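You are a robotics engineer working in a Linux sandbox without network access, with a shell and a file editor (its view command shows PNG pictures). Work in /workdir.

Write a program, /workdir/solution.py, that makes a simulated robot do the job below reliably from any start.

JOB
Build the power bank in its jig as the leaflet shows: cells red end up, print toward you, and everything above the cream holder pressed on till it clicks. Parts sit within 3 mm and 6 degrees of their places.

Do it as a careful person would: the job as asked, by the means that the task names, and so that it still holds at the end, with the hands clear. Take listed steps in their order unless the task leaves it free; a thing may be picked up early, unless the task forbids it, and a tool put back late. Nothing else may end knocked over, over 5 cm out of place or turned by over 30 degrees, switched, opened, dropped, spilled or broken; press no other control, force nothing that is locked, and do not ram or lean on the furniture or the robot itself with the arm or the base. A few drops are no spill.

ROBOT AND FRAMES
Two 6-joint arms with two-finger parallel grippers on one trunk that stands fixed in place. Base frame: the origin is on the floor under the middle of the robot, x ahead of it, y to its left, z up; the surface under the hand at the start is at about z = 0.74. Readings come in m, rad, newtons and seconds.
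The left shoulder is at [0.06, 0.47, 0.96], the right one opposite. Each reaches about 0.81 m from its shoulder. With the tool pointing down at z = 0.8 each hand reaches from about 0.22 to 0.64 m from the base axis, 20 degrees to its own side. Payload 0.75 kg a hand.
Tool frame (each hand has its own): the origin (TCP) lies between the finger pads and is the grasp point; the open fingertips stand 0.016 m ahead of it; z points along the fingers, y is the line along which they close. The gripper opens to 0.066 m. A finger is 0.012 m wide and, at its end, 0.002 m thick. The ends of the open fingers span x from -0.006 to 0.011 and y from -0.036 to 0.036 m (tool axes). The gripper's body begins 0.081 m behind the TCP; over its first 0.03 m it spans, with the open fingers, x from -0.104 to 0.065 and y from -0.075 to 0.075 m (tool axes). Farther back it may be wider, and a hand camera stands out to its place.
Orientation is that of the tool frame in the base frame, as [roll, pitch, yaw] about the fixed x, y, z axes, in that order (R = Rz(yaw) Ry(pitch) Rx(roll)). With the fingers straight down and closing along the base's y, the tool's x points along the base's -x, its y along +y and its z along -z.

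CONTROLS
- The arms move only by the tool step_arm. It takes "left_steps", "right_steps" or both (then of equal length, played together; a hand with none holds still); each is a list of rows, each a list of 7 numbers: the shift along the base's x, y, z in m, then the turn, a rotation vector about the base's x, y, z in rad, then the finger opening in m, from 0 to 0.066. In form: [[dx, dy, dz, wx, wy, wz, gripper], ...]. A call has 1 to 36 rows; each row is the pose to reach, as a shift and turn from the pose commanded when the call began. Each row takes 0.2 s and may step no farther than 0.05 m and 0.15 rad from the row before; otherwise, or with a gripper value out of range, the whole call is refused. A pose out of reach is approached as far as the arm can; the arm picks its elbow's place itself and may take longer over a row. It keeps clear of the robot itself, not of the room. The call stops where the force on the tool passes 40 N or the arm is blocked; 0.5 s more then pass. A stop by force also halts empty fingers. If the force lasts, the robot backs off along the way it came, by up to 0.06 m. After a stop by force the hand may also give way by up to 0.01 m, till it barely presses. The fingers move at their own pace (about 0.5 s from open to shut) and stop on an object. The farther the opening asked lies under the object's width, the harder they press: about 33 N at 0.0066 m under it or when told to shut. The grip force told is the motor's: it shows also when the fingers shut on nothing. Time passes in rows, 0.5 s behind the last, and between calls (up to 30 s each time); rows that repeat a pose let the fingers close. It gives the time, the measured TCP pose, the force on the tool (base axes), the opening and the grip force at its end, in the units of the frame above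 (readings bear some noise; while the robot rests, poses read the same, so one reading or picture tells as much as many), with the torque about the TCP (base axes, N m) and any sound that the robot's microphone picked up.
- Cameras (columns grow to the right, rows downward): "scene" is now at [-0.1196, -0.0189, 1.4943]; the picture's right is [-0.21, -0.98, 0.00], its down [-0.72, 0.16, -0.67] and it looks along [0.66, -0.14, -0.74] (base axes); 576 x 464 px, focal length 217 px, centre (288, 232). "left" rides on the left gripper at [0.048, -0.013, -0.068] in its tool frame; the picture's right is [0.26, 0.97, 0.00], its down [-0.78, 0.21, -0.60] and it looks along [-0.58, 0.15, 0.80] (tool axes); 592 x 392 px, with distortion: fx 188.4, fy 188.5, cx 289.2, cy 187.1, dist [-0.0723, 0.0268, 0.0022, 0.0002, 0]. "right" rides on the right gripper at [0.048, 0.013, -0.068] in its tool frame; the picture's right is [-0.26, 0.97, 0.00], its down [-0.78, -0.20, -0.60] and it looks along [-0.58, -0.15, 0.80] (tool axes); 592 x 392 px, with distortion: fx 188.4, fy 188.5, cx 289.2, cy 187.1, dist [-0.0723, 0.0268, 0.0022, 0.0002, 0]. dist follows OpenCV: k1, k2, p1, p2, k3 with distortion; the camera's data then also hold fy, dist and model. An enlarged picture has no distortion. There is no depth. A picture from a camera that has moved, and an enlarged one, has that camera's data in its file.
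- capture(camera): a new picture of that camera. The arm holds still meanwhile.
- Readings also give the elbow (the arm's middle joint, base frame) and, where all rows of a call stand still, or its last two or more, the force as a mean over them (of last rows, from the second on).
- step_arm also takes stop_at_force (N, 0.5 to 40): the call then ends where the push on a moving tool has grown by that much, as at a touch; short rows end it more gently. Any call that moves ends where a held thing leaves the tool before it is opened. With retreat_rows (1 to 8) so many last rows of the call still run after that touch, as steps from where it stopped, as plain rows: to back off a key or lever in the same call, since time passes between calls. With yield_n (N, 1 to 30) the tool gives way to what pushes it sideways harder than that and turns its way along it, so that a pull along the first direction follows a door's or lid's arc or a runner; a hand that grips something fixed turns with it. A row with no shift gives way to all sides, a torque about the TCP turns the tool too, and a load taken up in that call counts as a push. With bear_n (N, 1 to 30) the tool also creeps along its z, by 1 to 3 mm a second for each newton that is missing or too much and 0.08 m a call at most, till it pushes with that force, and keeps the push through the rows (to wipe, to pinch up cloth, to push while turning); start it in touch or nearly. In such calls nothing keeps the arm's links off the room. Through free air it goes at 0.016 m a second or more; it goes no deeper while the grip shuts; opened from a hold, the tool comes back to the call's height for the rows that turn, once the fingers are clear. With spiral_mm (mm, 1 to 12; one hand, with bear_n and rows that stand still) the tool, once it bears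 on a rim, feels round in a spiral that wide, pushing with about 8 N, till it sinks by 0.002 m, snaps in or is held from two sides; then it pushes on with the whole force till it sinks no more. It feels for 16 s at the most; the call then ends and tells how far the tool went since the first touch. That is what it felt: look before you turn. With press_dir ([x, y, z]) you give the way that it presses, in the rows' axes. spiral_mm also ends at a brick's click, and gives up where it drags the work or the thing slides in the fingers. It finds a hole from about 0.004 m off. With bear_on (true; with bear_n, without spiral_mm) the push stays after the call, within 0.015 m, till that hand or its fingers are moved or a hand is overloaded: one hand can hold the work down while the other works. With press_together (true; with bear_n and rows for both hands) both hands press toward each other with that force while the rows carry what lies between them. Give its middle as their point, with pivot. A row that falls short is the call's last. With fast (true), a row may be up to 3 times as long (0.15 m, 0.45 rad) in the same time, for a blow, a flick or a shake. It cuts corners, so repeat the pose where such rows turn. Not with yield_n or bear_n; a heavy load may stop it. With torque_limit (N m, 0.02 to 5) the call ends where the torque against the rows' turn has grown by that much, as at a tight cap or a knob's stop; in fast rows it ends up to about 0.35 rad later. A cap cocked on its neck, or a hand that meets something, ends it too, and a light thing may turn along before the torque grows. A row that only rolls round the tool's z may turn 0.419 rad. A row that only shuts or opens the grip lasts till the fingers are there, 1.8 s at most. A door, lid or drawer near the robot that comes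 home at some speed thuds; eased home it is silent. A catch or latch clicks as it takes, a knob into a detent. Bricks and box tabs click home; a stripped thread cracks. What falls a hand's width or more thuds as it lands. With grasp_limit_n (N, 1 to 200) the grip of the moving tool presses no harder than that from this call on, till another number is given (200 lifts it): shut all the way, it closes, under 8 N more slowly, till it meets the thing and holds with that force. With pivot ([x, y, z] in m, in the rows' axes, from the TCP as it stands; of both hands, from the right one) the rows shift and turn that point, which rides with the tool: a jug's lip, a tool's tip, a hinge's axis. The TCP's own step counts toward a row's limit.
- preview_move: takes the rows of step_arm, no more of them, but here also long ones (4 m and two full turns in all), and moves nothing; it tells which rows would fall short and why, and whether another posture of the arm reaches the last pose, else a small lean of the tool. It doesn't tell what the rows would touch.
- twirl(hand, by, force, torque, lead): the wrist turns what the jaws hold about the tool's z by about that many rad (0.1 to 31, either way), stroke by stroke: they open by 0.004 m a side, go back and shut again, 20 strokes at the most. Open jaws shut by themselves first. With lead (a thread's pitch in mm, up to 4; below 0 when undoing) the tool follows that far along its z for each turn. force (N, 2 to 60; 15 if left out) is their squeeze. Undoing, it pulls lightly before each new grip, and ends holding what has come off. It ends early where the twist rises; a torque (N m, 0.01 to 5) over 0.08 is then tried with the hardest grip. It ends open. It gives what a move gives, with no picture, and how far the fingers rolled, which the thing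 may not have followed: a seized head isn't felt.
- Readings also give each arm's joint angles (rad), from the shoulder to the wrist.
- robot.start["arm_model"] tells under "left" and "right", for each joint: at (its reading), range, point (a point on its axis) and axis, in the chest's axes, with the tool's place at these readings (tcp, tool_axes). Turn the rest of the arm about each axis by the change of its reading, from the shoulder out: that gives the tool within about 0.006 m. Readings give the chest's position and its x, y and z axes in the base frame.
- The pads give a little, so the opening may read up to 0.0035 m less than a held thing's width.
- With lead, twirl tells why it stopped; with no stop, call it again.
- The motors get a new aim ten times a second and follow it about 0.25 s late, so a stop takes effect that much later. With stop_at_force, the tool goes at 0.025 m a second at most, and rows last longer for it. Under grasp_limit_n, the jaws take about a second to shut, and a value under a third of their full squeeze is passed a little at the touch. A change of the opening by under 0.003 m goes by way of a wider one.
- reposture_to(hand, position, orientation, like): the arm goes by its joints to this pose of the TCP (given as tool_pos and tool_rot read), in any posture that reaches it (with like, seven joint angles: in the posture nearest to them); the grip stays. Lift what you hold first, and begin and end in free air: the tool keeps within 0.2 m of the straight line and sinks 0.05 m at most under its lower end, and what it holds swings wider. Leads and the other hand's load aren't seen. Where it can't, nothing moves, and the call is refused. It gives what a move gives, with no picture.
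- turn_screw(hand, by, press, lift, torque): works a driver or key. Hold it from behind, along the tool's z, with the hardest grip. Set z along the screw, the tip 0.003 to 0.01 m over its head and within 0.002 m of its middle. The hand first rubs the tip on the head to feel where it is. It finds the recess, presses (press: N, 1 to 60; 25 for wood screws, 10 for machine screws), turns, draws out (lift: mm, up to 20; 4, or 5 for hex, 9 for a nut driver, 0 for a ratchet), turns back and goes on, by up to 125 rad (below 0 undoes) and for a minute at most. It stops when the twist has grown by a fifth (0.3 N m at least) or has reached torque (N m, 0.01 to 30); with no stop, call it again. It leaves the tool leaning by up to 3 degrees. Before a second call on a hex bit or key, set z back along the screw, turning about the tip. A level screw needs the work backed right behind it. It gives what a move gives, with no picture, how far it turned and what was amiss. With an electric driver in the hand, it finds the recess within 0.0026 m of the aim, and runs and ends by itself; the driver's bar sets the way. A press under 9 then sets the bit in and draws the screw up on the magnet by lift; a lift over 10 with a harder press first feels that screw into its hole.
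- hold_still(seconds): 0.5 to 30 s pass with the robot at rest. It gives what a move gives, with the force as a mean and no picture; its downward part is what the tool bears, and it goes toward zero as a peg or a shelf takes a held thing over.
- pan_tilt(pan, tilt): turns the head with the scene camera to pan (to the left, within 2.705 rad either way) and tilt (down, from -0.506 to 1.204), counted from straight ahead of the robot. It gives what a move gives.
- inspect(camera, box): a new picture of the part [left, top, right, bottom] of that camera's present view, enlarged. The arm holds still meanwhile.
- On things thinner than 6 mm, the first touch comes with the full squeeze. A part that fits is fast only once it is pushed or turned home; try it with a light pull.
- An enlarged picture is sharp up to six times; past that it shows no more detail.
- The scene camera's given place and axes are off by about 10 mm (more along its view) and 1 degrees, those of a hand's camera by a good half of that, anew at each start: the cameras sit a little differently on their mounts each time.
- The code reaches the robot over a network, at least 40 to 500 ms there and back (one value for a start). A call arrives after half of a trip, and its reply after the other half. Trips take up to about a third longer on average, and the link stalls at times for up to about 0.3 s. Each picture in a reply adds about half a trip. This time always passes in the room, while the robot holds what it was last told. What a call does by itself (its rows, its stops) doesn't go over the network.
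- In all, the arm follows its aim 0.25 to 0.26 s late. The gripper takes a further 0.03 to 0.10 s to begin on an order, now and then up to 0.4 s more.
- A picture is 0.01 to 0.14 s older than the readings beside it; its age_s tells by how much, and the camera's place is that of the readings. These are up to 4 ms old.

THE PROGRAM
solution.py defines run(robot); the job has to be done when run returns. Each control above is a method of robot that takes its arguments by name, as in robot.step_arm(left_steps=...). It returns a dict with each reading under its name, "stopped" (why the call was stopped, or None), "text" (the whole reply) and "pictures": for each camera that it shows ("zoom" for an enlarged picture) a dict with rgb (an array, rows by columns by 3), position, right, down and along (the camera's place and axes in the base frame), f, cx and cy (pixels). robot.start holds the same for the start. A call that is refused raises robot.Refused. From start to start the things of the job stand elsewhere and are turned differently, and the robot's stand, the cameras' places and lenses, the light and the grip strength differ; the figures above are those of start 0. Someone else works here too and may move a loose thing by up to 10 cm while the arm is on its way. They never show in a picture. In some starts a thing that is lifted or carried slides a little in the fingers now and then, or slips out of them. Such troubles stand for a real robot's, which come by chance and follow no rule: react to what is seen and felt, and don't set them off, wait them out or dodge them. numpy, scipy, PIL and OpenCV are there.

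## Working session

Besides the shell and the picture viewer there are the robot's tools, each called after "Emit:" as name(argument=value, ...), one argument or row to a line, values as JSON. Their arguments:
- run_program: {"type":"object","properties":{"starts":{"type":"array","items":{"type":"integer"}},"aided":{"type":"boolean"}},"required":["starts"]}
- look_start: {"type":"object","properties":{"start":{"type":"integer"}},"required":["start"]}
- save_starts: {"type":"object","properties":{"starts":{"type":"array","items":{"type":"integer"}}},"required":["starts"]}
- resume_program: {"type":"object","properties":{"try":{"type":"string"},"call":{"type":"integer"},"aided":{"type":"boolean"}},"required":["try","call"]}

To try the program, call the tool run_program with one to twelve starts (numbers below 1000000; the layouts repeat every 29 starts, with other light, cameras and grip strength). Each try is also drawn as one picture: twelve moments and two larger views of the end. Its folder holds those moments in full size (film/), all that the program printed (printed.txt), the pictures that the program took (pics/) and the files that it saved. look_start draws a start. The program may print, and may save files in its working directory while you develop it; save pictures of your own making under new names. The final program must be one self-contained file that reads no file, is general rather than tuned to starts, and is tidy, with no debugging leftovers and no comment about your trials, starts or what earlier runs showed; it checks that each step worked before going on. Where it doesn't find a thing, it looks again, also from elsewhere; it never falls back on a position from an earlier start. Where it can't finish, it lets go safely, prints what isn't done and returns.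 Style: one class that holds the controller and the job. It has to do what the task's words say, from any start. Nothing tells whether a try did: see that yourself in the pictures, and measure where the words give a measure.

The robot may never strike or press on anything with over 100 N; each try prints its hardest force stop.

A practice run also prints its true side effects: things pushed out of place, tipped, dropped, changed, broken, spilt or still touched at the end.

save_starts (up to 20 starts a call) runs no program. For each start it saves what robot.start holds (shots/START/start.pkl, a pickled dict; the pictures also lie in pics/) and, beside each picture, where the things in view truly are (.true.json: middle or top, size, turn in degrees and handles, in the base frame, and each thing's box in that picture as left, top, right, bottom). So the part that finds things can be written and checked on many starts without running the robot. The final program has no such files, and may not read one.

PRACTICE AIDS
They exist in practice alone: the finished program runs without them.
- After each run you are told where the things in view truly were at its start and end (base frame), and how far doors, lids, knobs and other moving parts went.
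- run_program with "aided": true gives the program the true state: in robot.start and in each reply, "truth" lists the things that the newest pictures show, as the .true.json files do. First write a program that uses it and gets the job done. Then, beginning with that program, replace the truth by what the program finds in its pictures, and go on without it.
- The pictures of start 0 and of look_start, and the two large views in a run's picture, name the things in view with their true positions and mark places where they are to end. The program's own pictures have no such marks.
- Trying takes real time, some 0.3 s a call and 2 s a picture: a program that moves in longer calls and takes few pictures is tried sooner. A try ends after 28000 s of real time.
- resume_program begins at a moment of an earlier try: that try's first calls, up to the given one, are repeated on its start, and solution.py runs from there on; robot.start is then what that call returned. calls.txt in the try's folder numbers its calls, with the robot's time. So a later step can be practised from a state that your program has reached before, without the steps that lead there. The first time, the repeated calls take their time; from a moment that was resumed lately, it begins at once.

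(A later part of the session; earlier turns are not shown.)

```bash
cd /workdir/src; cat f_job.py
```

```text
# ---------------------------------------------------------------- the controller

LEARNING = np.array([0.5, 0.6, 0.35, 0.15, 0.15, 0.15])
PARKED = np.array([-0.15, -0.45, 1.75, 0, 1.6, 0])


class Snag(Exception):
    """A step did not work out."""


class PowerBankBuilder:
    def __init__(self, robot):
        self.robot = robot
        self.random = np.random.default_rng(0)
        self.arms = [self.new_arm("right", 1), self.new_arm("left", -1)]
        self.lenses = robot.start["pictures"]
        self.room = pose(turn(Z * np.pi / 2), (-0.065, -0.6225, -0.748))
        self.head = EYE
        self.things = []
        self.last_seen = {}
        self.mat_colours = {}
        self.most_found = np.inf
        self.owed = 0
        self.popped = False
        self.faults = []
        self.note(robot.start)

    # ------------------------------------------------------------ talking to the robot

    @staticmethod
    def new_arm(name, side):
        mirror = np.diag([1, side, 1, 1]) @ MOUNT @ np.diag([side, 1, 1, 1])
        return Record(name=name, signs=np.array([side, 1, 1, side, 1, side]), shoulder=np.array([0.06, -0.47 * side, 0.96]),
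                      mount=mirror, eye=mirror, base=EYE, bias=np.zeros(6), sightings=[], trim=np.zeros((2, 6)), ways=np.zeros(6),
                      width=WIDEST, held=None)

    def note(self, reply):
        """Takes in a reply's readings, and counts the clicks that are still owed."""
        heard = reply.get("heard") or ""
        self.owed = max(self.owed + heard.count("pop") - heard.count("snap"), 0)
        self.popped |= "pop" in heard
        for arm in self.arms:
            if arm.name + "_tool_pos" in reply:
                rot = Rotation.from_euler("xyz", reply[arm.name + "_tool_rot"]).as_matrix()
                arm.counted = np.array(reply[arm.name + "_joint angles"])[READ] * arm.signs
                arm.joints = joints_for(pose(rot, reply[arm.name + "_tool_pos"] - arm.shoulder), arm.counted, 0.08 * MM, 0.002)
                arm.opening = reply[arm.name + "_gripper_width"]
                if arm.held:
                    arm.held.pose = self.tool(arm) @ inverse(arm.grasp)
        return reply

    def call(self, control, mover=None, aim=None, **arguments):
        """Runs one of the robot's controls, keeping track of the moving arm's aim and of what the hands hold."""
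        reply = self.note(getattr(self.robot, control)(**arguments))
        halted = "commanded pose is now" in (reply.get("stopped") or "")
        short = any("out of reach" in key for key in reply)
        if mover:
            mover.aim = mover.joints if halted else mover.joints + self.lead(mover, mover.joints, mover.ways) if short else aim
        for arm in self.arms:
            if arm.held and arm.opening < 0.6 * arm.grip_width - MM:
                thing, arm.held = arm.held, None
                self.forget(thing)
                raise Snag("the %s slipped out of the fingers" % thing.part.name)
        if halted or short:
            raise Snag("the %s arm %s" % (mover.name, "was stopped" if halted else "fell short"))
        return reply

    def other(self, arm):
        return self.arms[arm is self.arms[0]]

    def tool(self, arm, joints=None):
        """The tool's true pose in the station's frame."""
        return arm.base @ chain((arm.joints if joints is None else joints) + arm.bias)[0]

    def postures(self, arm, tools):
        return joint_solutions(inverse(arm.base) @ tools) - arm.bias

    def posture_near(self, arm, tools, joints):
        """Of the two postures for each tool pose, the one nearer to these joints."""
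        both = self.postures(arm, tools)
        first = np.abs(both[..., 0, :] - joints).sum(-1) < np.abs(both[..., 1, :] - joints).sum(-1)
        return np.where(first[..., None], both[..., 0, :], both[..., 1, :])

    # ------------------------------------------------------------ moving

    def lead(self, arm, joints, ways):
        """How far the joints' aims must lead them so that they move these ways (-1 to 1)."""
        torques = weight_torques(joints)
        trim = np.where(ways > 0, arm.trim[1], arm.trim[0])
        return ways * (DRAG + LOADED_DRAG * np.abs(torques)) - SAG * torques + np.abs(ways) * trim

    def play(self, arm, aims, width=None):
        """Plays joint aims as rows of step_arm; the fingers take up a new opening in the last row."""
        stops = np.vstack([arm.aim, aims])
        tools = chain(stops)[0]
        strides = np.linalg.norm(offset(tools[:-1], tools[1:]).reshape(-1, 2, 3), axis=2) / [0.04, 0.12]
        aims = np.vstack([np.linspace(a, b, int(stride.max()) + 2)[1:] for a, b, stride in zip(stops, stops[1:], strides)])
        while len(aims) > 36:
            self.play(arm, aims[:30])
            aims = aims[30:]
        rows = np.c_[offset(chain(arm.aim)[0], chain(aims)[0]), np.full(len(aims), arm.width)]
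        arm.width = rows[-1, 6] = arm.width if width is None else float(np.clip(width, 0, WIDEST))
        return self.call("step_arm", arm, aims[-1], **{arm.name + "_steps": rows.tolist()})

    def grip(self, arm, width):
        self.play(arm, [arm.aim], width)

    def relax(self, arm):
        """Takes the strain off the joints, so that the arm neither creeps nor bears on anything."""
        arm.ways = np.zeros(6)
        self.play(arm, [arm.joints + self.lead(arm, arm.joints, arm.ways)])

    def swing(self, arm, joints, splits=2):
        """Goes to a posture through free air, in shorter swings if the robot refuses a long one."""
        ways = np.sign(joints - arm.joints)
        aim = np.clip(joints + self.lead(arm, joints, 0.7 * ways), LOWEST + 0.005, HIGHEST - 0.005)
        tool = chain(aim)[0]
        try:
            self.call("reposture_to", arm, aim, hand=arm.name, position=(tool[:3, 3] + arm.shoulder).tolist(),
                      orientation=Rotation.from_matrix(tool[:3, :3]).as_euler("xyz").tolist(), like=np.insert(aim * arm.signs, 2, 0).tolist())
            arm.ways = ways
            arm.trim *= 0.5
        except self.robot.Refused:
            if splits:
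                for stop in ((arm.joints + joints) / 2, joints):
                    self.swing(arm, stop, splits - 1)
            else:
                rows = int(np.abs(joints - arm.joints).sum() / 0.06) + 2
                self.follow(arm, np.linspace(arm.joints, joints, min(rows, 35))[1:], learn=False)

    def follow(self, arm, path, width=None, learn=True):
        """Leads the joints along a path, taking up each joint's slack where it turns back."""
        start = last = arm.joints
        lag, aims, driven = arm.aim - arm.joints, [], np.zeros(6, bool)
        for joints in path:
            moving = np.abs(joints - last) > 0.0005
            arm.ways = np.where(moving, np.sign(joints - last), arm.ways)
            driven |= moving
            lag = np.where(driven, self.lead(arm, joints, arm.ways), lag)
            if not aims:
                aims.append(start + lag)
            aims.append(joints + lag)
            last = np.where(moving, joints, last)
        reply = self.play(arm, aims, width)
        if learn:
            missing = LEARNING * np.clip(arm.aim - arm.joints - self.lead(arm, arm.joints, arm.ways), -0.008, 0.008)
            telling = np.maximum(np.abs(arm.joints - start), np.abs(last - start)) > 0.003
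            arm.trim[(arm.ways > 0).astype(int), np.arange(6)] += np.where(driven & telling, missing, 0)
        return reply

    def straight(self, arm, start, goal, pace):
        """The joint path from a posture straight to a tool pose, in steps of pace metres at most."""
        begin = self.tool(arm, start)
        step = offset(begin, goal)
        rows = int(np.clip(np.ceil(max(np.linalg.norm(step[:3]), 0.2 * np.linalg.norm(step[3:])) / pace), 1, 34))
        return self.posture_near(arm, nudged(begin, np.outer(np.arange(1, rows + 1) / rows, step)), start)

    def glide(self, arm, goal, pace=8 * MM, width=None, learn=True):
        path = self.straight(arm, arm.joints, goal, pace)
        if leeway(path).min() < 0:
            raise Snag("the way leads out of reach")
        return self.follow(arm, path, width, learn)

    def dip(self, arm, depth):
        """Lowers or raises the tool by the shoulder alone, so that it does not stray."""
        turns = np.linspace(0, -depth / jacobian(arm.joints)[2, 1], count(abs(depth), 2.5 * MM) + 1)[1:]
        self.follow(arm, arm.joints + np.outer(turns, np.eye(6)[1]), learn=False)

    @staticmethod
    def give(arm, point):
        """By how much the joints' aims change for each newton with which a point of the tool is to bear down."""
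        return -jacobian(arm.joints, point)[2] / STIFFNESS

    def settle(self, arm, goal, tolerance, point=PAD, tries=4, lever=0.0):
        """Corrects the arm until a point of the tool is where the goal has it, within a tolerance along x, y and z.

        With a lever, all that lies so far from the point has to be about as near."""
        scale = np.r_[np.broadcast_to(tolerance, 3), [1.2 * MM / max(lever, 0.048)] * 3]
        for attempt in range(tries + 1):
            tool = self.tool(arm)
            miss = np.r_[carry(goal, point) - carry(tool, point), offset(tool, goal)[3:]] / scale
            if np.linalg.norm(miss) < 1 or attempt == tries:
                return np.linalg.norm(miss)
            rows = np.kron(np.eye(2), arm.base[:3, :3]) @ jacobian(arm.joints + arm.bias, point) / scale[:, None]
            self.follow(arm, [arm.joints + np.linalg.solve(rows.T @ rows + np.eye(6) / 0.025 ** 2, rows.T @ miss)])

    def arm_solids(self, arm):
        """The hand, the forearm and what the hand holds, as (shape, pose) pairs."""
        _, axes, points = chain(arm.joints + arm.bias)
        forearm = arm.base @ pose(np.column_stack([np.cross(axes[2], axes[3]), axes[2], axes[3]]), points[2])
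        return self.hand_solids(arm) + [(FOREARM_SHAPE, forearm)] + ([(arm.held.part.shape, arm.held.pose)] if arm.held else [])

    def put(self, thing, m):
        """Takes a thing to be at this pose, also within the hand that holds it."""
        thing.pose = m
        for arm in self.arms:
            if arm.held is thing:
                arm.grasp = inverse(m) @ self.tool(arm)

    def lying(self, but=None):
        """The things that no hand holds, as (shape, pose) pairs."""
        return [(thing.part.shape, thing.pose) for thing in self.things if thing is not but and all(thing is not arm.held for arm in self.arms)]

    def obstacles(self, but=None, arm=None):
        """All that is in a hand's way; with an arm, the other arm too."""
        return placed((ROOM, EYE), (PLATFORM, self.room), (STATION, EYE), (BASE, EYE), *self.lying(but), *(self.arm_solids(self.other(arm)) if arm else []))

    def arm_gaps(self, arm, joints, solids):
        """How far the arm and its load stay from the solids in these postures."""
        tools, _, points = chain(joints + arm.bias)
        tools, points = arm.base @ tools, carry(arm.base, points)
        forearm = points[:, 2:3] + np.linspace(0, 1, 8)[:, None] * (points[:, 3:4] - points[:, 2:3])
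        gaps = np.minimum(hand_gaps(tools, arm.opening, solids), distances(forearm, solids, 0.07).min(1) - 0.045)
        if arm.held:
            gaps = np.minimum(gaps, distances(carry(tools @ inverse(arm.grasp), arm.held.part.points), solids).min(1))
        return gaps

    def way_to(self, arm, goal, solids):
        """Postures by way of which the arm gets to the goal without touching anything."""
        start = arm.joints
        ends = self.arm_gaps(arm, np.array([start, goal]), solids)
        tips = self.tool(arm, np.array([start, goal]))[:, :3, 3]

        def free(a, b, margin):
            path = np.linspace(a, b, int(np.abs(b - a).max() / 0.04) + 3)
            away = np.linalg.norm(self.tool(arm, path)[:, None, :3, 3] - tips, axis=2)
            return (self.arm_gaps(arm, path, solids) > np.minimum((ends - MM + 0.12 * away).min(1), margin)).all()

        def raised(joints, by):
            return np.clip(joints + by * np.array([0, -1, 0.25, 0, 0, 0]), LOWEST + 0.05, HIGHEST - 0.05)

        for margin in (16 * MM, 8 * MM) * int(ends[1] > -4 * MM):
            routes = [[], [raised((start + goal) / 2, 0.2)], [raised((start + goal) / 2, 0.45)]]
            routes += [[raised(start, by), raised(goal, by)] for by in (0.12, 0.25, 0.5, 0.8)]
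            routes += [[raised(end, self.random.uniform(0.05, 0.7)) + self.random.normal(0, 0.12, 6) * [1, 0, 1, 1, 1, 0] for end in (start, goal)] for _ in range(25)]
            for route in routes:
                stops = np.clip([start] + route + [goal], LOWEST, HIGHEST)
                if all(free(a, b, margin) for a, b in zip(stops, stops[1:])):
                    return stops
        raise Snag("there is no free way for the %s arm" % arm.name)

    def travel(self, arm, goal):
        """Takes the arm to a posture, in swings that stay near straight lines."""
        stops = self.way_to(arm, goal, self.obstacles(arm=arm))
        for a, b in zip(stops, stops[1:]):
            for pieces in range(1, 6):
                tips = self.tool(arm, np.linspace(a, b, 8 * pieces + 1))[:, :3, 3]
                bows = np.array([tips[8 * i:8 * i + 9] - np.linspace(tips[8 * i], tips[8 * i + 8], 9) for i in range(pieces)])
                if np.linalg.norm(bows, axis=2).max() < 0.13 and bows[..., 2].min() > -0.03:
                    break
            for joints in np.linspace(a, b, pieces + 1)[1:]:
                self.swing(arm, joints)

    def park(self, arm):
        if np.abs(arm.joints - PARKED).max() > 0.1:
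            self.travel(arm, PARKED)

    # ------------------------------------------------------------ looking

    def hand_solids(self, arm):
        return [(body, self.tool(arm)) for body in (fingers_shape(arm.opening), PALM_SHAPE)]

    def look(self, arm, points=None):
        """A picture from a hand's camera (the scene camera, without an arm), enlarged to frame the points."""
        name = arm.name if arm else "scene"
        lens = self.lenses[name]
        size = np.array(lens["rgb"].shape[1::-1])
        low, high = np.zeros(2), size
        if points is not None:
            local = carry(inverse(self.tool(arm) @ arm.eye if arm else self.head), points.reshape(-1, 3))
            flat = np.clip(local[:, :2] / np.maximum(local[:, 2:], 0.01), -1.6, 1.6)
            k1, k2 = lens.get("dist", (0, 0))[:2]
            square = np.square(flat).sum(1, keepdims=True)
            pixels = np.clip(lens["f"] * flat * (1 + k1 * square + k2 * square ** 2) + [lens["cx"], lens["cy"]], 0, size)
            span = size * np.clip((np.ptp(pixels, axis=0) / size).max(), 1 / 6, 1)
            low = np.clip((pixels.min(0) + pixels.max(0) - span) / 2, 0, size - span)
            high = low + span
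        pic = picture(self.call("inspect", camera=name, box=np.r_[low, high].round().astype(int).tolist())["pictures"]["zoom"])
        if arm:
            arm.joints = joints_for(shifted(pic.pose @ inverse(arm.mount), -arm.shoulder), arm.counted, 0.08 * MM, 0.001)
        pic.pose = self.tool(arm) @ arm.eye if arm else self.head
        pic.hands = [body for each in self.arms for body in self.arm_solids(each)[:1 if each is arm else 3]]
        pic.name, pic.blockers = name, placed(*pic.hands).planes
        return pic

    def look_at(self, arm, thing, also=np.zeros((0, 3))):
        """A picture of a thing and of some more points, with all that may hide the thing."""
        middle = carry(thing.pose, thing.part.middle)
        pic = self.look(arm, np.vstack([middle + (carry(thing.pose, thing.part.points) - middle) * 1.15, middle + 0.02 * np.r_[np.eye(3), -np.eye(3)], also]))
        pic.blockers = placed(*pic.hands, *self.lying(thing), (BASE, EYE), (FIXTURES, EYE), (PLATFORM, self.room)).planes
        return pic

    def vantages(self, arm, target, distance, zeniths=(0, 50 * DEG), n=1500):
        """Postures from which the hand's camera sees a point above the fingertips."""
        zenith, azimuth, roll = self.random.uniform([zeniths[0], -np.pi, -np.pi], [zeniths[1], np.pi, np.pi], (n, 3)).T
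        rot = turn(np.outer(azimuth, Z)) @ turn(np.outer(np.pi + zenith, Y)) @ turn(np.outer(roll, Z))
        cameras = pose(rot @ turn(-0.38 * X), target - distance * rot[:, :, 2])
        joints = self.postures(arm, cameras @ inverse(arm.eye)).reshape(-1, 6)
        return joints[leeway(joints) > 0.4]

    # ------------------------------------------------------------ calibration

    def find_station(self):
        """Finds the station with the scene camera, and so where the robot stands."""
        told = picture(self.lenses["scene"]).pose
        for cover in (spread([0.05, 0.03, 0.01], [0.02, 0.02, 0.03]), spread(0.005, 0.01)):
            self.head = self.room @ told
            self.stand()
            pic = self.look(None, STATION.corners[0] * 1.1)
            found = locate(STATION, EYE, pic, cover, 20000)
            self.head = inverse(found.pose) @ self.head
            step = offset(found.pose, EYE)
            self.room = pose(turn(step[5] * Z), step[:3] * [1, 1, 0]) @ self.room
        self.stand()
        pic.pose = self.head
        self.balance(pic)
        return found

    def stand(self):
        for arm in self.arms:
            arm.base = self.room @ pose(at=arm.shoulder)

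    def find_fingers(self, arm):
        """Finds how the hand's camera sits, from the fingers in its pictures."""
        found = Record(pose=EYE, cover=about(spread(6 * MM, 0.008), EYE, arm.mount[:3, 3]))
        for width in (0.03, WIDEST):
            self.grip(arm, width)
            pic = self.look(arm, carry(self.tool(arm), np.array([(0, y, z) for y in (-0.04, 0.04) for z in (-0.025, 0.03)])))
            pic.pose, pic.blockers = arm.mount, pic.blockers[:0]
            found = locate(fingers_shape(arm.opening), found.pose, pic, found.cover + spread(0.2 * MM, 0.001), 4000)
        arm.eye = inverse(found.pose) @ arm.mount
        arm.fingers = inverse(arm.eye), np.linalg.inv(np.linalg.cholesky(found.cover + spread(0.2 * MM, 0.002)))
        return found

    def sight_station(self, arm):
        """Takes the station in the hand camera's view as one more measurement of the arm."""
        pic = self.look(arm)
        doubt = 0.15 if len(arm.sightings) > 3 else 1
        found = locate(STATION, EYE, pic, about(spread(0.015 * doubt, 0.04 * doubt), EYE, pic.pose[:3, 3]), 5000)
        if found.match > 0.45 and found.seen > 80:
            self.balance(pic)
            cover = found.cover + about(spread(0.3 * MM, 0.0015), EYE, pic.pose[:3, 3])
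            arm.sightings.append((arm.joints, inverse(pic.pose) @ found.pose, np.linalg.inv(np.linalg.cholesky(cover))))
            self.adjust(arm)
        return found

    def adjust(self, arm):
        """Fits the joints' zeros, the camera's mount and the shoulder's place to all sightings."""
        joints, stations, weights = map(np.array, zip(*arm.sightings))
        eye, base = inverse(arm.fingers[0]), self.room @ pose(at=arm.shoulder)
        usual = np.array([0.01] * 3 + [0.04] * 3 + [0.015, 0.015, 0.004, 0.004, 0.004, 0.02])

        def misfit(p):
            arm.bias, arm.base, arm.eye = p[:6], nudged(base, p[6:12]), nudged(EYE, p[12:]) @ eye
            misses = weights @ offset(EYE, self.tool(arm, joints) @ arm.eye @ stations)[..., None]
            return np.r_[misses.ravel(), p[:12] / usual, arm.fingers[1] @ p[12:]]

        return misfit(least_squares(misfit, np.zeros(18), loss="soft_l1", f_scale=2, x_scale=0.01, diff_step=None, max_nfev=30).x)

    def calibrate(self, arm):
        side = arm.signs[0]
        for x, y in ((150, -150), (0, 0), (50, -100), (-50, -150), (0, 0), (150, -100), (-70, -100), (0, -50)):
            target = np.array([x if side > 0 else -x - 180, y, 0]) * MM
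            joints = self.vantages(arm, target, 0.3)
            tools = self.tool(arm, joints)
            joints = joints[(carry(tools, SKIN[::4, :3])[..., 2].min(1) > 0.14) & (hand_gaps(tools, WIDEST, placed((ROOM, EYE))) > 0.015)]
            novelty = np.min([np.linalg.norm(np.sin((joints - before[0]) / 2), axis=1) for before in arm.sightings or [(PARKED,)]], axis=0)
            self.swing(arm, joints[np.argmax(novelty - 0.08 * np.abs(joints - arm.joints).sum(1))])
            self.sight_station(arm)
        self.swing(arm, PARKED)

    def prepare(self):
        self.stand()
        for arm in self.arms:
            self.swing(arm, PARKED)
        print(round(self.find_station().match, 2), self.room[:3, 3])  #D
        for arm in self.arms:
            found = self.find_fingers(arm)
            self.calibrate(arm)
            arm.home = arm.base
            print(arm.name, round(found.match, 2), len(arm.sightings), round(self.adjust(arm).std(), 2))  #D
        self.midline = np.mean([arm.home[0, 3] for arm in self.arms])
```

```bash
cd /workdir/src; cat g_plan.py d_arm.py
```

```text
    # ------------------------------------------------------------ planning grasps
    # A part gets from grasp to grasp by being set down on the table or by being handed over.
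    # Costs stand for risk; they are infinite for what can't be done.

    def reach_costs(self, arm, *tools):
        """The cost of passing through these tool poses, for both wrist postures."""
        joints = self.postures(arm, np.array(tools))
        room = np.where(np.abs(np.diff(joints, axis=0)).max((0, -1)) < 0.9, leeway(joints).min(0), 0)
        return np.where(room > 0.1, (0.3 / np.maximum(room, 0.1)) ** 2, np.inf)

    def pick_costs(self, arm, tools, widths, room, solids):
        """The cost of coming to these tool poses and of lifting from them, and the opening to come with."""
        back = tools @ pose(at=-RUN_IN * Z)
        costs = self.reach_costs(arm, back, tools, shifted(tools, LIFT * Z)).min(-1)
        ok = np.flatnonzero(np.isfinite(costs) & (carry(tools, PALM_SHAPE.corners.reshape(-1, 3))[..., 2].min(1) > TABLE))
        run_in = np.minimum(*[hand_gaps(tools[ok] @ pose(at=-by * Z), widths[ok] + 2 * SPARES[1], solids) for by in (0.015, RUN_IN)])
        ok, run_in = ok[run_in > -MM], run_in[run_in > -MM]
        openings = np.minimum(widths[ok] + 2 * SPARES[:, None], WIDEST)
        risks = np.array([gap_cost(np.minimum(hand_gaps(tools[ok], opening, solids), run_in)) + gap_cost(own[ok]) for opening, own in zip(openings, room)])
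        total, best = np.full(len(tools), np.inf), widths.copy()
        total[ok], best[ok] = costs[ok] + risks.min(0), openings[risks.argmin(0), np.arange(len(ok))]
        return total, best

    def pick_table(self, arm, part, poses, solids):
        """pick_costs for the part at each of these poses, each of its like turns and each grasp."""
        tools = (poses[:, None] @ part.turns)[:, :, None] @ part.grasps
        repeats = len(poses) * len(part.turns)
        costs, openings = self.pick_costs(arm, tools.reshape(-1, 4, 4), np.tile(part.widths, repeats), np.tile(part.room, repeats), solids)
        return costs.reshape(tools.shape[:3]), openings.reshape(tools.shape[:3])

    @staticmethod
    def slope(arm, part):
        """The turn that makes the far corner of the part's foot its lowest."""
        return np.cross(Z, np.r_[part.slopes * np.sign(-arm.base[:2, 3]), 0])

    def seat_costs(self, arm, part, seat, grasps, widths, solids):
        """The poses in which the part may enter its seat (turned alike, leaning), and their cost with each grasp."""
        goals = (seat @ LEANS[:, None] @ part.turns).reshape(-1, 4, 4)
        tools = (goals[:, None] @ grasps).reshape(-1, 4, 4)
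        sloping = (nudged(goals, np.r_[(part.entries[0] + HOVER / 2) * Z, self.slope(arm, part)])[:, None] @ grasps).reshape(-1, 4, 4)
        costs = 3 * self.reach_costs(arm, shifted(tools, part.release.mean() * Z), sloping, shifted(sloping, -HOVER * Z)).min(-1)
        ok = np.flatnonzero(np.isfinite(costs))
        openings, high = np.tile(widths, len(goals))[ok] + 2 * SPARES[0], shifted(tools[ok], part.release[1] * Z)
        costs[ok] += gap_cost(np.minimum(*[hand_gaps(high @ pose(at=-by * Z), openings, solids) for by in (0, 0.012)]))
        costs[ok] += 0.15 * gap_cost(np.maximum(hand_gaps(tools[ok], openings, solids), 0)) + 1.5 * (1 - tools[ok, 2, 0])
        return goals, costs.reshape(len(goals), -1) + 40 * np.abs(goals[:, 1:2, 2])

    @staticmethod
    def pass_costs(part, grasps, widths, taken):
        """The cost of handing the part from these grasps to the part's grasp number taken, for each like turn."""
        tools = (inverse(part.turns @ part.grasps[taken])[:, None] @ grasps).reshape(-1, 4, 4)
        ok = np.flatnonzero(tools[:, 2, 2] < 0.35)
        taker = placed((fingers_shape(part.widths[taken] + 2 * SPARES[1]), EYE), (fingers_shape(part.widths[taken]), EYE), (PALM_SHAPE, EYE), (WRIST_SHAPE, EYE))
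        costs = np.full(len(tools), np.inf)
        costs[ok] = 3 + 2 * gap_cost(np.minimum(*[hand_gaps(tools[ok], np.tile(widths, len(part.turns))[ok] + by, taker) for by in (0, 2 * SPARES[0])]) - MM)
        costs[ok] += 1 + tools[ok, 2, 2]
        return costs.reshape(len(part.turns), -1)

    def free_spot(self, part, arm=None):
        """A place on the table as far as may be from all things: between the arms, or out of the way before one of them."""
        spots = np.array([(x, y, 0) for x in np.arange(-0.12, 0.121, 0.02) for y in np.arange(-0.35, -0.245, 0.02)])
        spots[:, 0] += 0.3 * self.midline + 0.7 * arm.base[0, 3] if arm else self.midline
        things = np.array([carry(m, body.middle) for body, m in self.lying()] + [Z + Y])
        sizes = np.array([body.size.max() / 2 for body, _ in self.lying()] + [0])
        clear = (np.linalg.norm(spots[:, None, :2] - things[:, :2], axis=2) - sizes).min(1) - part.size.max() / 2
        reach = np.max([np.linalg.norm(spots[:, :2] - each.base[:2, 3], axis=1) for each in ([arm] if arm else self.arms)], 0)
        return spots[np.argmax(np.minimum(clear, 0.04) + 0.3 * np.minimum(clear, 0.14) - 0.5 * np.maximum(reach, 0.53) - 0.1 * np.abs(spots[:, 1] + 0.3))]

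    @staticmethod
    def resting_places(part, spot, attitudes=None):
        """The part's poses on the table at a spot, in its safe attitudes unless others are given."""
        places = part.rests if attitudes is None else attitudes
        at = spot - carry(places, part.middle)
        at[:, 2] = TABLE - carry(places, part.points)[..., 2].min(1)
        return shifted(places, at)

    def rest_costs(self, arm, places, solids):
        """The poses from which the held thing may be let go onto these places, and their costs."""
        goals = (places[:, None] @ arm.held.part.turns).reshape(-1, 4, 4)
        tips = FINGER_SKIN[:, :3] + arm.grip_width / 2 * Y
        drops = np.maximum(TABLE - carry(goals @ arm.grasp, np.vstack([tips, tips * [1, -1, 1]]))[..., 2].min(1), 0)
        goals, n = shifted(goals, np.outer(drops, Z)), len(goals)
        costs = self.pick_costs(arm, shifted(goals @ arm.grasp, MM * Z), np.full(n, arm.grip_width), np.tile(SPARES[:, None], n), solids)[0]
        return goals, costs + 2 * drops / MM

    def chart(self, thing, seat):
        """For each hand and grasp, what it still costs to get the thing to the seat."""
        part, solids = thing.part, self.obstacles(thing)
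        places = self.resting_places(part, self.free_spot(part))
        rest = np.array([self.pick_table(arm, part, places, solids)[0].min(1) for arm in self.arms])
        values = np.array([self.seat_costs(arm, part, seat, part.grasps, part.widths, solids)[1].min(0) for arm in self.arms]) + part.costs
        for _ in range(3):
            from_rest = 3 + (rest + values[:, None]).min((0, 2))
            better = (rest + from_rest[:, None]).min(1)
            for giver in (0, 1):
                for taken in cheapest(values[1 - giver]):
                    if taken not in part.passes:
                        part.passes[taken] = self.pass_costs(part, part.grasps, part.widths, taken).min(0)
                    better[giver] = np.minimum(better[giver], part.passes[taken] + values[1 - giver, taken])
            values = np.minimum(values, better + part.costs)
        return Record(seat=seat, solids=solids, values=values, places=places, from_rest=3 + (rest + values[:, None]).min((0, 2)))

    def eased_costs(self, arm, thing, grasps, rise, twist, lean):
        """pick_costs for a hand that is raised, and turned so that its fingers turn the thing as they close; with its poses."""
        part, tools, solids = thing.part, shifted(thing.pose @ grasps, rise * Z), self.obstacles(thing)
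        widths, room = np.tile(part.widths, len(part.turns)), np.tile(part.room, len(part.turns))
        pivots, swings = pose(at=carry(tools, PAD)), pose(turn(twist * Z + lean * np.cross(tools[:, :3, 1], Z)))
        swings = pivots @ swings @ inverse(pivots)
        if twist or lean:
            widths = widths / np.cos(twist + lean) + 0.012 * np.tan(abs(twist + lean))
            costs, openings = self.pick_costs(arm, swings @ tools, widths, np.tile(SPARES[:, None], len(tools)), self.obstacles())
            costs += 12 * (widths > 0.5 * part.size.max()) * bool(twist)
            for i in np.flatnonzero(np.isfinite(costs)):
                costs[i] += gap_cost(distances(carry(swings[i] @ thing.pose, part.points) + 4 * MM * Z, solids).min())
        else:
            costs, openings = self.pick_costs(arm, tools, widths, room, solids)
        costs[(np.abs(tools[:, 2, 1]) > 0.3) & bool(rise or twist or lean)] = np.inf
        return costs, openings, inverse(thing.pose) @ tools, inverse(thing.pose) @ swings @ tools

    def best_pick(self, thing, values):
        """The cheapest way to take up a thing that lies somewhere, given what each hand and grasp still cost after it."""
        part, best = thing.part, Record(cost=np.inf)
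        grasps = (part.turns[:, None] @ part.grasps).reshape(-1, 4, 4)
        for rise, twist, lean, cost in EASINGS:
            for arm, value in zip(self.arms, values):
                if best.cost > value.min() + cost + 1 and not (twist and part.turns is ROUND):
                    costs, openings, held, aims = self.eased_costs(arm, thing, grasps, rise, twist, lean)
                    costs += cost + np.tile(value, len(part.turns)) + self.random.uniform(0, thing.mishaps, costs.shape)
                    i = costs.argmin()
                    if costs[i] < best.cost:
                        best = Record(cost=costs[i], arm=arm, grasp=held[i], aim=aims[i], width=part.widths[i % len(part.widths)], opening=openings[i])
        return best

    def best_rake(self, thing):
        """The hand and the first and last tool poses of a stroke in which the shut fingertips draw a thing nearer."""
        part, solids, best = thing.part, self.obstacles(thing), Record(cost=np.inf)
        points = carry(thing.pose, part.points)
        along, tilt, way, roll, length = np.mgrid[-0.4:0.41:0.2, 25:56:5, -30:31:15, 0:181:180, 0.03:0.091:0.02].reshape(5, -1)
        for arm in self.arms:
            hooks = carry(thing.pose, part.middle + np.outer(along, X) * part.size[0] * (part.size[0] > 0.05))
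            way_out = np.arctan2(*(hooks - arm.base[:3, 3]).T[1::-1]) + way * DEG
            ahead = turn(np.outer(way_out, Z))[..., 0]
            starts = hooks + 0.02 * ahead
            ends = starts - (length[:, None] + 0.01) * ahead
            starts[:, 2] = ends[:, 2] = points[:, 2].min() + 4 * MM
            first, last = (fingertip_poses(spots, way_out, tilt * DEG, roll * DEG)[0] for spots in (starts, ends))
            costs = self.reach_costs(arm, shifted(first, 0.025 * Z), first, last).min(-1) + 0.1 * tilt + 0.02 * np.abs(way) - 100 * length - 5 * np.abs(along)
            for i in cheapest(costs, 200):
                gap = hand_gaps(shifted(first[i], np.linspace(0, ends[i] - starts[i], 6)), 0, solids).min()
                follow = np.exp(-np.linalg.norm(points - hooks[i], axis=1) ** 2 / 0.06 ** 2)[:, None] * length[i] * -ahead[i]
                costs[i] += gap_cost(gap) + gap_cost(min(distances(points + share * follow + 4 * MM * Z, solids).min() for share in (0.5, 1)))
                if costs[i] < best.cost:
                    best = Record(cost=costs[i], arm=arm, first=first[i], last=last[i])
        return best

    def best_move(self, arm, chart):
        """What best to do next with the thing that the arm holds: seat it, set it down or hand it over."""
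        part, grasp, width = arm.held.part, arm.grasp[None], np.array([arm.grip_width])
        goals, costs = self.seat_costs(arm, part, chart.seat, grasp, width, chart.solids)
        options = [Record(cost=costs.min(), action="seat", goal=goals[costs.argmin()])]
        goals, costs = self.rest_costs(arm, chart.places, chart.solids)
        costs += chart.from_rest.repeat(len(part.turns))
        options.append(Record(cost=costs.min(), action="rest", goal=goals[costs.argmin()]))
        values = chart.values[int(arm is self.arms[0])]
        for taken in cheapest(values, 60):
            costs = self.pass_costs(part, grasp, width, taken)[:, 0] + values[taken] + self.random.uniform(0, arm.held.mishaps)
            taking = part.turns[costs.argmin()] @ part.grasps[taken]
            options.append(Record(cost=costs.min(), action="pass", grasp=taking, aim=taking, width=part.widths[taken],
                                  opening=min(part.widths[taken] + 2 * SPARES[1], WIDEST)))
        for option in sorted(options, key=lambda option: option.cost)[:12]:
            if option.action == "pass":
                option.goal = self.meeting(arm, option.grasp)
            if np.isfinite(option.cost) and option.goal is not None:
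                return option
        raise Snag("there is no way on with the %s" % part.name)

    def meeting(self, giver, grasp):
        """A pose of the held thing, low over the table, at which both hands can hold it; None if there is none."""
        part, taker, solids = giver.held.part, self.other(giver), self.obstacles()
        poses = pose(Rotation.random(6000, rng=self.random).as_matrix())
        spots = self.free_spot(part) + self.random.uniform([-0.02, -0.03, 0.05], [0.02, 0.03, 0.24], (len(poses), 3))
        poses, costs = shifted(poses, spots - carry(poses, part.middle)), 12 * spots[:, 2]
        for arm, g in ((giver, giver.grasp), (taker, grasp)):
            tools = poses @ g
            joints = np.nan_to_num(self.postures(arm, tools))
            costs += (self.reach_costs(arm, tools, tools @ pose(at=-RUN_IN * Z)) + 0.08 * np.abs(joints - arm.joints).sum(-1)).min(-1)
            costs += 2 * np.maximum(tools[:, 2, 2], 0) + np.maximum(tools[:, 0, 2] * arm.signs[0], -0.3)
            costs[carry(tools, PALM_SHAPE.corners.reshape(-1, 3))[..., 2].min(1) < TABLE + 0.015] = np.inf
        best = poses[cheapest(costs, 250)]
        if len(best):
            gaps = np.min([hand_gaps(best @ g @ pose(at=-by * Z), WIDEST, solids) for g in (giver.grasp, grasp) for by in (0, RUN_IN)]
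                          + [distances(carry(best, part.points), solids).min(1)], 0)
            return next(iter(best[gaps > 0.015]), None)
        return None
# ---------------------------------------------------------------- arms and hands
# Joint angles are kept as the right arm counts them; the left arm's readings are mirrored.

AXES = (Z, Y, Y, Z, Y, Z)
LINKS = np.array([(0, 0, 0), (0.05955, 0, 0.3), (0, 0, 0.3), (0, 0, 0), (0, 0, 0), (0, 0, 0.1997)])
LOWEST = np.array([-3.054, -1.815, 0.197, -3.054, -1.833, -3.054])
HIGHEST = np.array([3.054, 1.222, 3.107, 3.054, 2.199, 3.054])
READ = [0, 1, 3, 4, 5, 6]
STIFFNESS = np.array([43, 265, 227, 10, 37, 10.4])
# How far a joint's aim must lead it, in rad: for the weight that it bears (per N m), and for friction.
SAG = np.array([0, 3.15, 2.3, 17, 12, 30]) * 1e-3
DRAG = np.array([3.5, 4, 8, 3.5, 2, 4]) * 1e-3
LOADED_DRAG = np.array([0, 1.25, 0, 0, 0, 0]) * 1e-3
WIDEST = 0.066
MOUNT = pose(Rotation.from_matrix([[-0.2557, -0.776, -0.5766], [0.9668, -0.2052, -0.1526], [0, -0.5964, 0.8027]]).as_matrix(), (0.0475, 0.0127, -0.068))
PAD = np.array([2.2, 0, 16]) * MM
TIP_EDGES = np.array([(-2.8, 0, 16), (7.1, 0, 16), (2.2, -2, 16), (2.2, 2, 16)]) * MM
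# Sections of a finger (y counts outward from the gap) and of the hand behind it: z, x and y spans.
FINGER = (((16, (-2.8, 7.1), (0, 2)), (-40, (-22.6, 17.8), (5.7, 26.6))),
          ((-40, (-24, 24), (5.7, 29)), (-81, (-32, 33), (5.7, 40))))
PALM = (((-81, (-22, 33), (-75, 75)), (-110, (-22, 33), (-75, 75))),
        ((-85, (-104, -22), (-25, 25)), (-135, (-104, -22), (-25, 25))),
        ((-62, (40, 65), (-26, 26)), (-90, (33, 65), (-26, 26))),
        ((-110, (-38, 38), (-40, 40)), (-230, (-35, 35), (-35, 35))))


def chain(joints):
    """The tool's pose, and each joint's axis and a point on it, in the shoulder's frame."""
    rot, at = np.broadcast_to(np.eye(3), joints.shape[:-1] + (3, 3)), np.zeros(joints.shape[:-1] + (3,))
    axes, points = [], []
    for angle, axis, link in zip(np.moveaxis(joints, -1, 0), AXES, LINKS):
        axes.append(rot @ axis)
        points.append(at)
        rot = rot @ turn(np.multiply.outer(angle, axis))
        at = at + rot @ link
    return pose(rot, at), np.stack(axes, -2), np.stack(points, -2)


def jacobian(joints, point=(0, 0, 0)):
    """How a point of the tool shifts and turns with each joint."""
    tool, axes, points = chain(joints)
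    return np.vstack([np.cross(axes, carry(tool, point) - points).T, axes.T])


def weight_torques(joints):
    tool, axes, points = chain(joints)
    loads = ((2, 0.8, 0.7 * points[2]), (3, 0.75, 0.45 * points[2] + 0.55 * points[3]), (6, 0.7, carry(tool, [-0.012, 0, -0.11])))
    return sum(9.81 * mass * (np.cross(centre - points, -Z) * axes).sum(1) * (np.arange(6) < bearers) for bearers, mass, centre in loads)


def joint_solutions(tool):
    """Both wrist postures that give a tool pose in the shoulder's frame; NaN where it is too far."""
    wrist = tool[..., :3, 3] - LINKS[5, 2] * tool[..., :3, 2]
    upper, fore, kink = np.linalg.norm(LINKS[1]), LINKS[2, 2], np.arctan2(LINKS[1, 0], LINKS[1, 2])
    cosine = (np.square(wrist).sum(-1) - upper ** 2 - fore ** 2) / (2 * upper * fore)
    bend = np.arccos(np.clip(cosine, -1, 1))
    swing = np.arctan2(wrist[..., 1], wrist[..., 0])
    lean = np.arctan2(np.hypot(wrist[..., 0], wrist[..., 1]), wrist[..., 2]) - np.arctan2(fore * np.sin(bend), upper + fore * np.cos(bend))
    rest = turn(np.multiply.outer(-lean - bend, Y)) @ turn(np.multiply.outer(-swing, Z)) @ tool[..., :3, :3]
    both = [np.stack([swing, lean - kink, bend + kink, np.arctan2(s * rest[..., 1, 2], s * rest[..., 0, 2]),
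                      s * np.arccos(np.clip(rest[..., 2, 2], -1, 1)), np.arctan2(s * rest[..., 2, 1], -s * rest[..., 2, 0])], -1) for s in (1, -1)]
    return np.where((cosine < 1)[..., None, None], np.stack(both, -2), np.nan)


def leeway(joints):
    """How far a posture is from the joints' limits and from a straight elbow or wrist; 0.3 is well enough."""
    limits = np.minimum(joints - LOWEST, HIGHEST - joints).min(-1)
    return np.nan_to_num(np.minimum(np.minimum(4 * limits, joints[..., 2] - LOWEST[2]), 2 * np.abs(joints[..., 4]) - 0.1), nan=-1)


def joints_for(tool, counted, shift, angle):
    """The joint angles that agree best with a read tool pose and with the coarser joint readings."""
    weight = np.linalg.inv(spread(shift, angle))
    rows = jacobian(counted)
    return counted + np.linalg.solve(rows.T @ weight @ rows + np.eye(6) / 0.0007 ** 2, rows.T @ weight @ offset(chain(counted)[0], tool))


def section_solid(sections, side=1, gap=0.0):
    return solid([(x, side * (y + gap), z) for z, xs, ys in sections for x in xs for y in ys], None, 0.5)


def fingers_shape(width):
    """The fingers at an opening, with the edges that the hand's own camera sees."""
    gap, pieces = width / MM / 2, []
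    for side in (-1, 1):
        pieces += [section_solid(sections, side, gap) for sections in FINGER]
        back, front, outer = (np.array(ends) * [1, side, 1] + side * gap * Y for ends in (
            [(-2.8, -0.1, 16), (-19.1, 4.45, -30)], [(7.15, 0, 16), (15.75, 4.95, -30)], [(7, 1.95, 16), (16.15, 22.2, -30)]))
        inside, top = unit([0, -side, -0.1]), unit([1, 0, 0.3])
        pieces += [line(*back, inside, unit([-1, 0, 0.25])), line(*front, inside, top),
                   line(*outer, top, unit([0, side, 0.35])), line(back[0], front[0], inside, Z)]
    return shape(pieces)


def skin(sections, first, last):
    """Points on a solid's front and sides, from first to last mm apart, each with the margin it needs."""
    near, far = (np.array([z, *xs, *ys], float) for z, xs, ys in sections)
    rows, along = [], 0.0
    while along < 1.001:
        z, x0, x1, y0, y1 = near + along * (far - near)
        step = first + along * (last - first)
        xs, ys = np.linspace(x0, x1, count(x1 - x0 + step, step)), np.linspace(y0, y1, count(y1 - y0 + step, step))
        rows += [(x, y, z, min(0.3 * (step - 2.5) + 0.035 * max(-z - 10, 0), 8.3)) for x in xs for y in ys if along == 0 or x in (x0, x1) or y in (y0, y1)]
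        along += step / (near[0] - far[0])
    return np.array(rows) * MM


def fingertip_poses(points, way, tilt, roll):
    """Tool poses that lean by tilt toward a bearing, with the shut fingers' lowest edge at the points; and that edge."""
    rot = turn(np.outer(way, Z)) @ turn(np.outer(np.pi - tilt, Y)) @ turn(np.outer(roll, Z))
    tips = TIP_EDGES[(rot[:, 2] @ TIP_EDGES.T).argmin(1)]
    return pose(rot, points - (rot @ tips[..., None])[..., 0]), tips


PALM_SHAPE = shape([section_solid(sections) for sections in PALM])
WRIST_SHAPE = shape(box(130, 130, (-280, -140), None)[-1:])
FOREARM_SHAPE = shape(box(80, 80, (-40, 330), None)[-1:])
FINGER_SKIN = np.vstack([skin(FINGER[0], 2.5, 10), skin(FINGER[1], 16, 20)])
PALM_SKIN = np.vstack([skin(sections, step, step) for sections, step in zip(PALM, (20, 20, 14, 30))])
SKIN = np.vstack([FINGER_SKIN, FINGER_SKIN * [1, -1, 1, 1], PALM_SKIN])
SWAY = np.repeat([0.5, -0.5, 0], [len(FINGER_SKIN), len(FINGER_SKIN), len(PALM_SKIN)])


def hand_gaps(tools, widths, solids):
    """How far hands at these poses and openings stay from the solids."""
    local = SKIN[:, :3] + np.multiply.outer(np.multiply.outer(widths, SWAY), Y)
    return (distances(carry(tools, local), solids) - SKIN[:, 3]).min(-1)
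```

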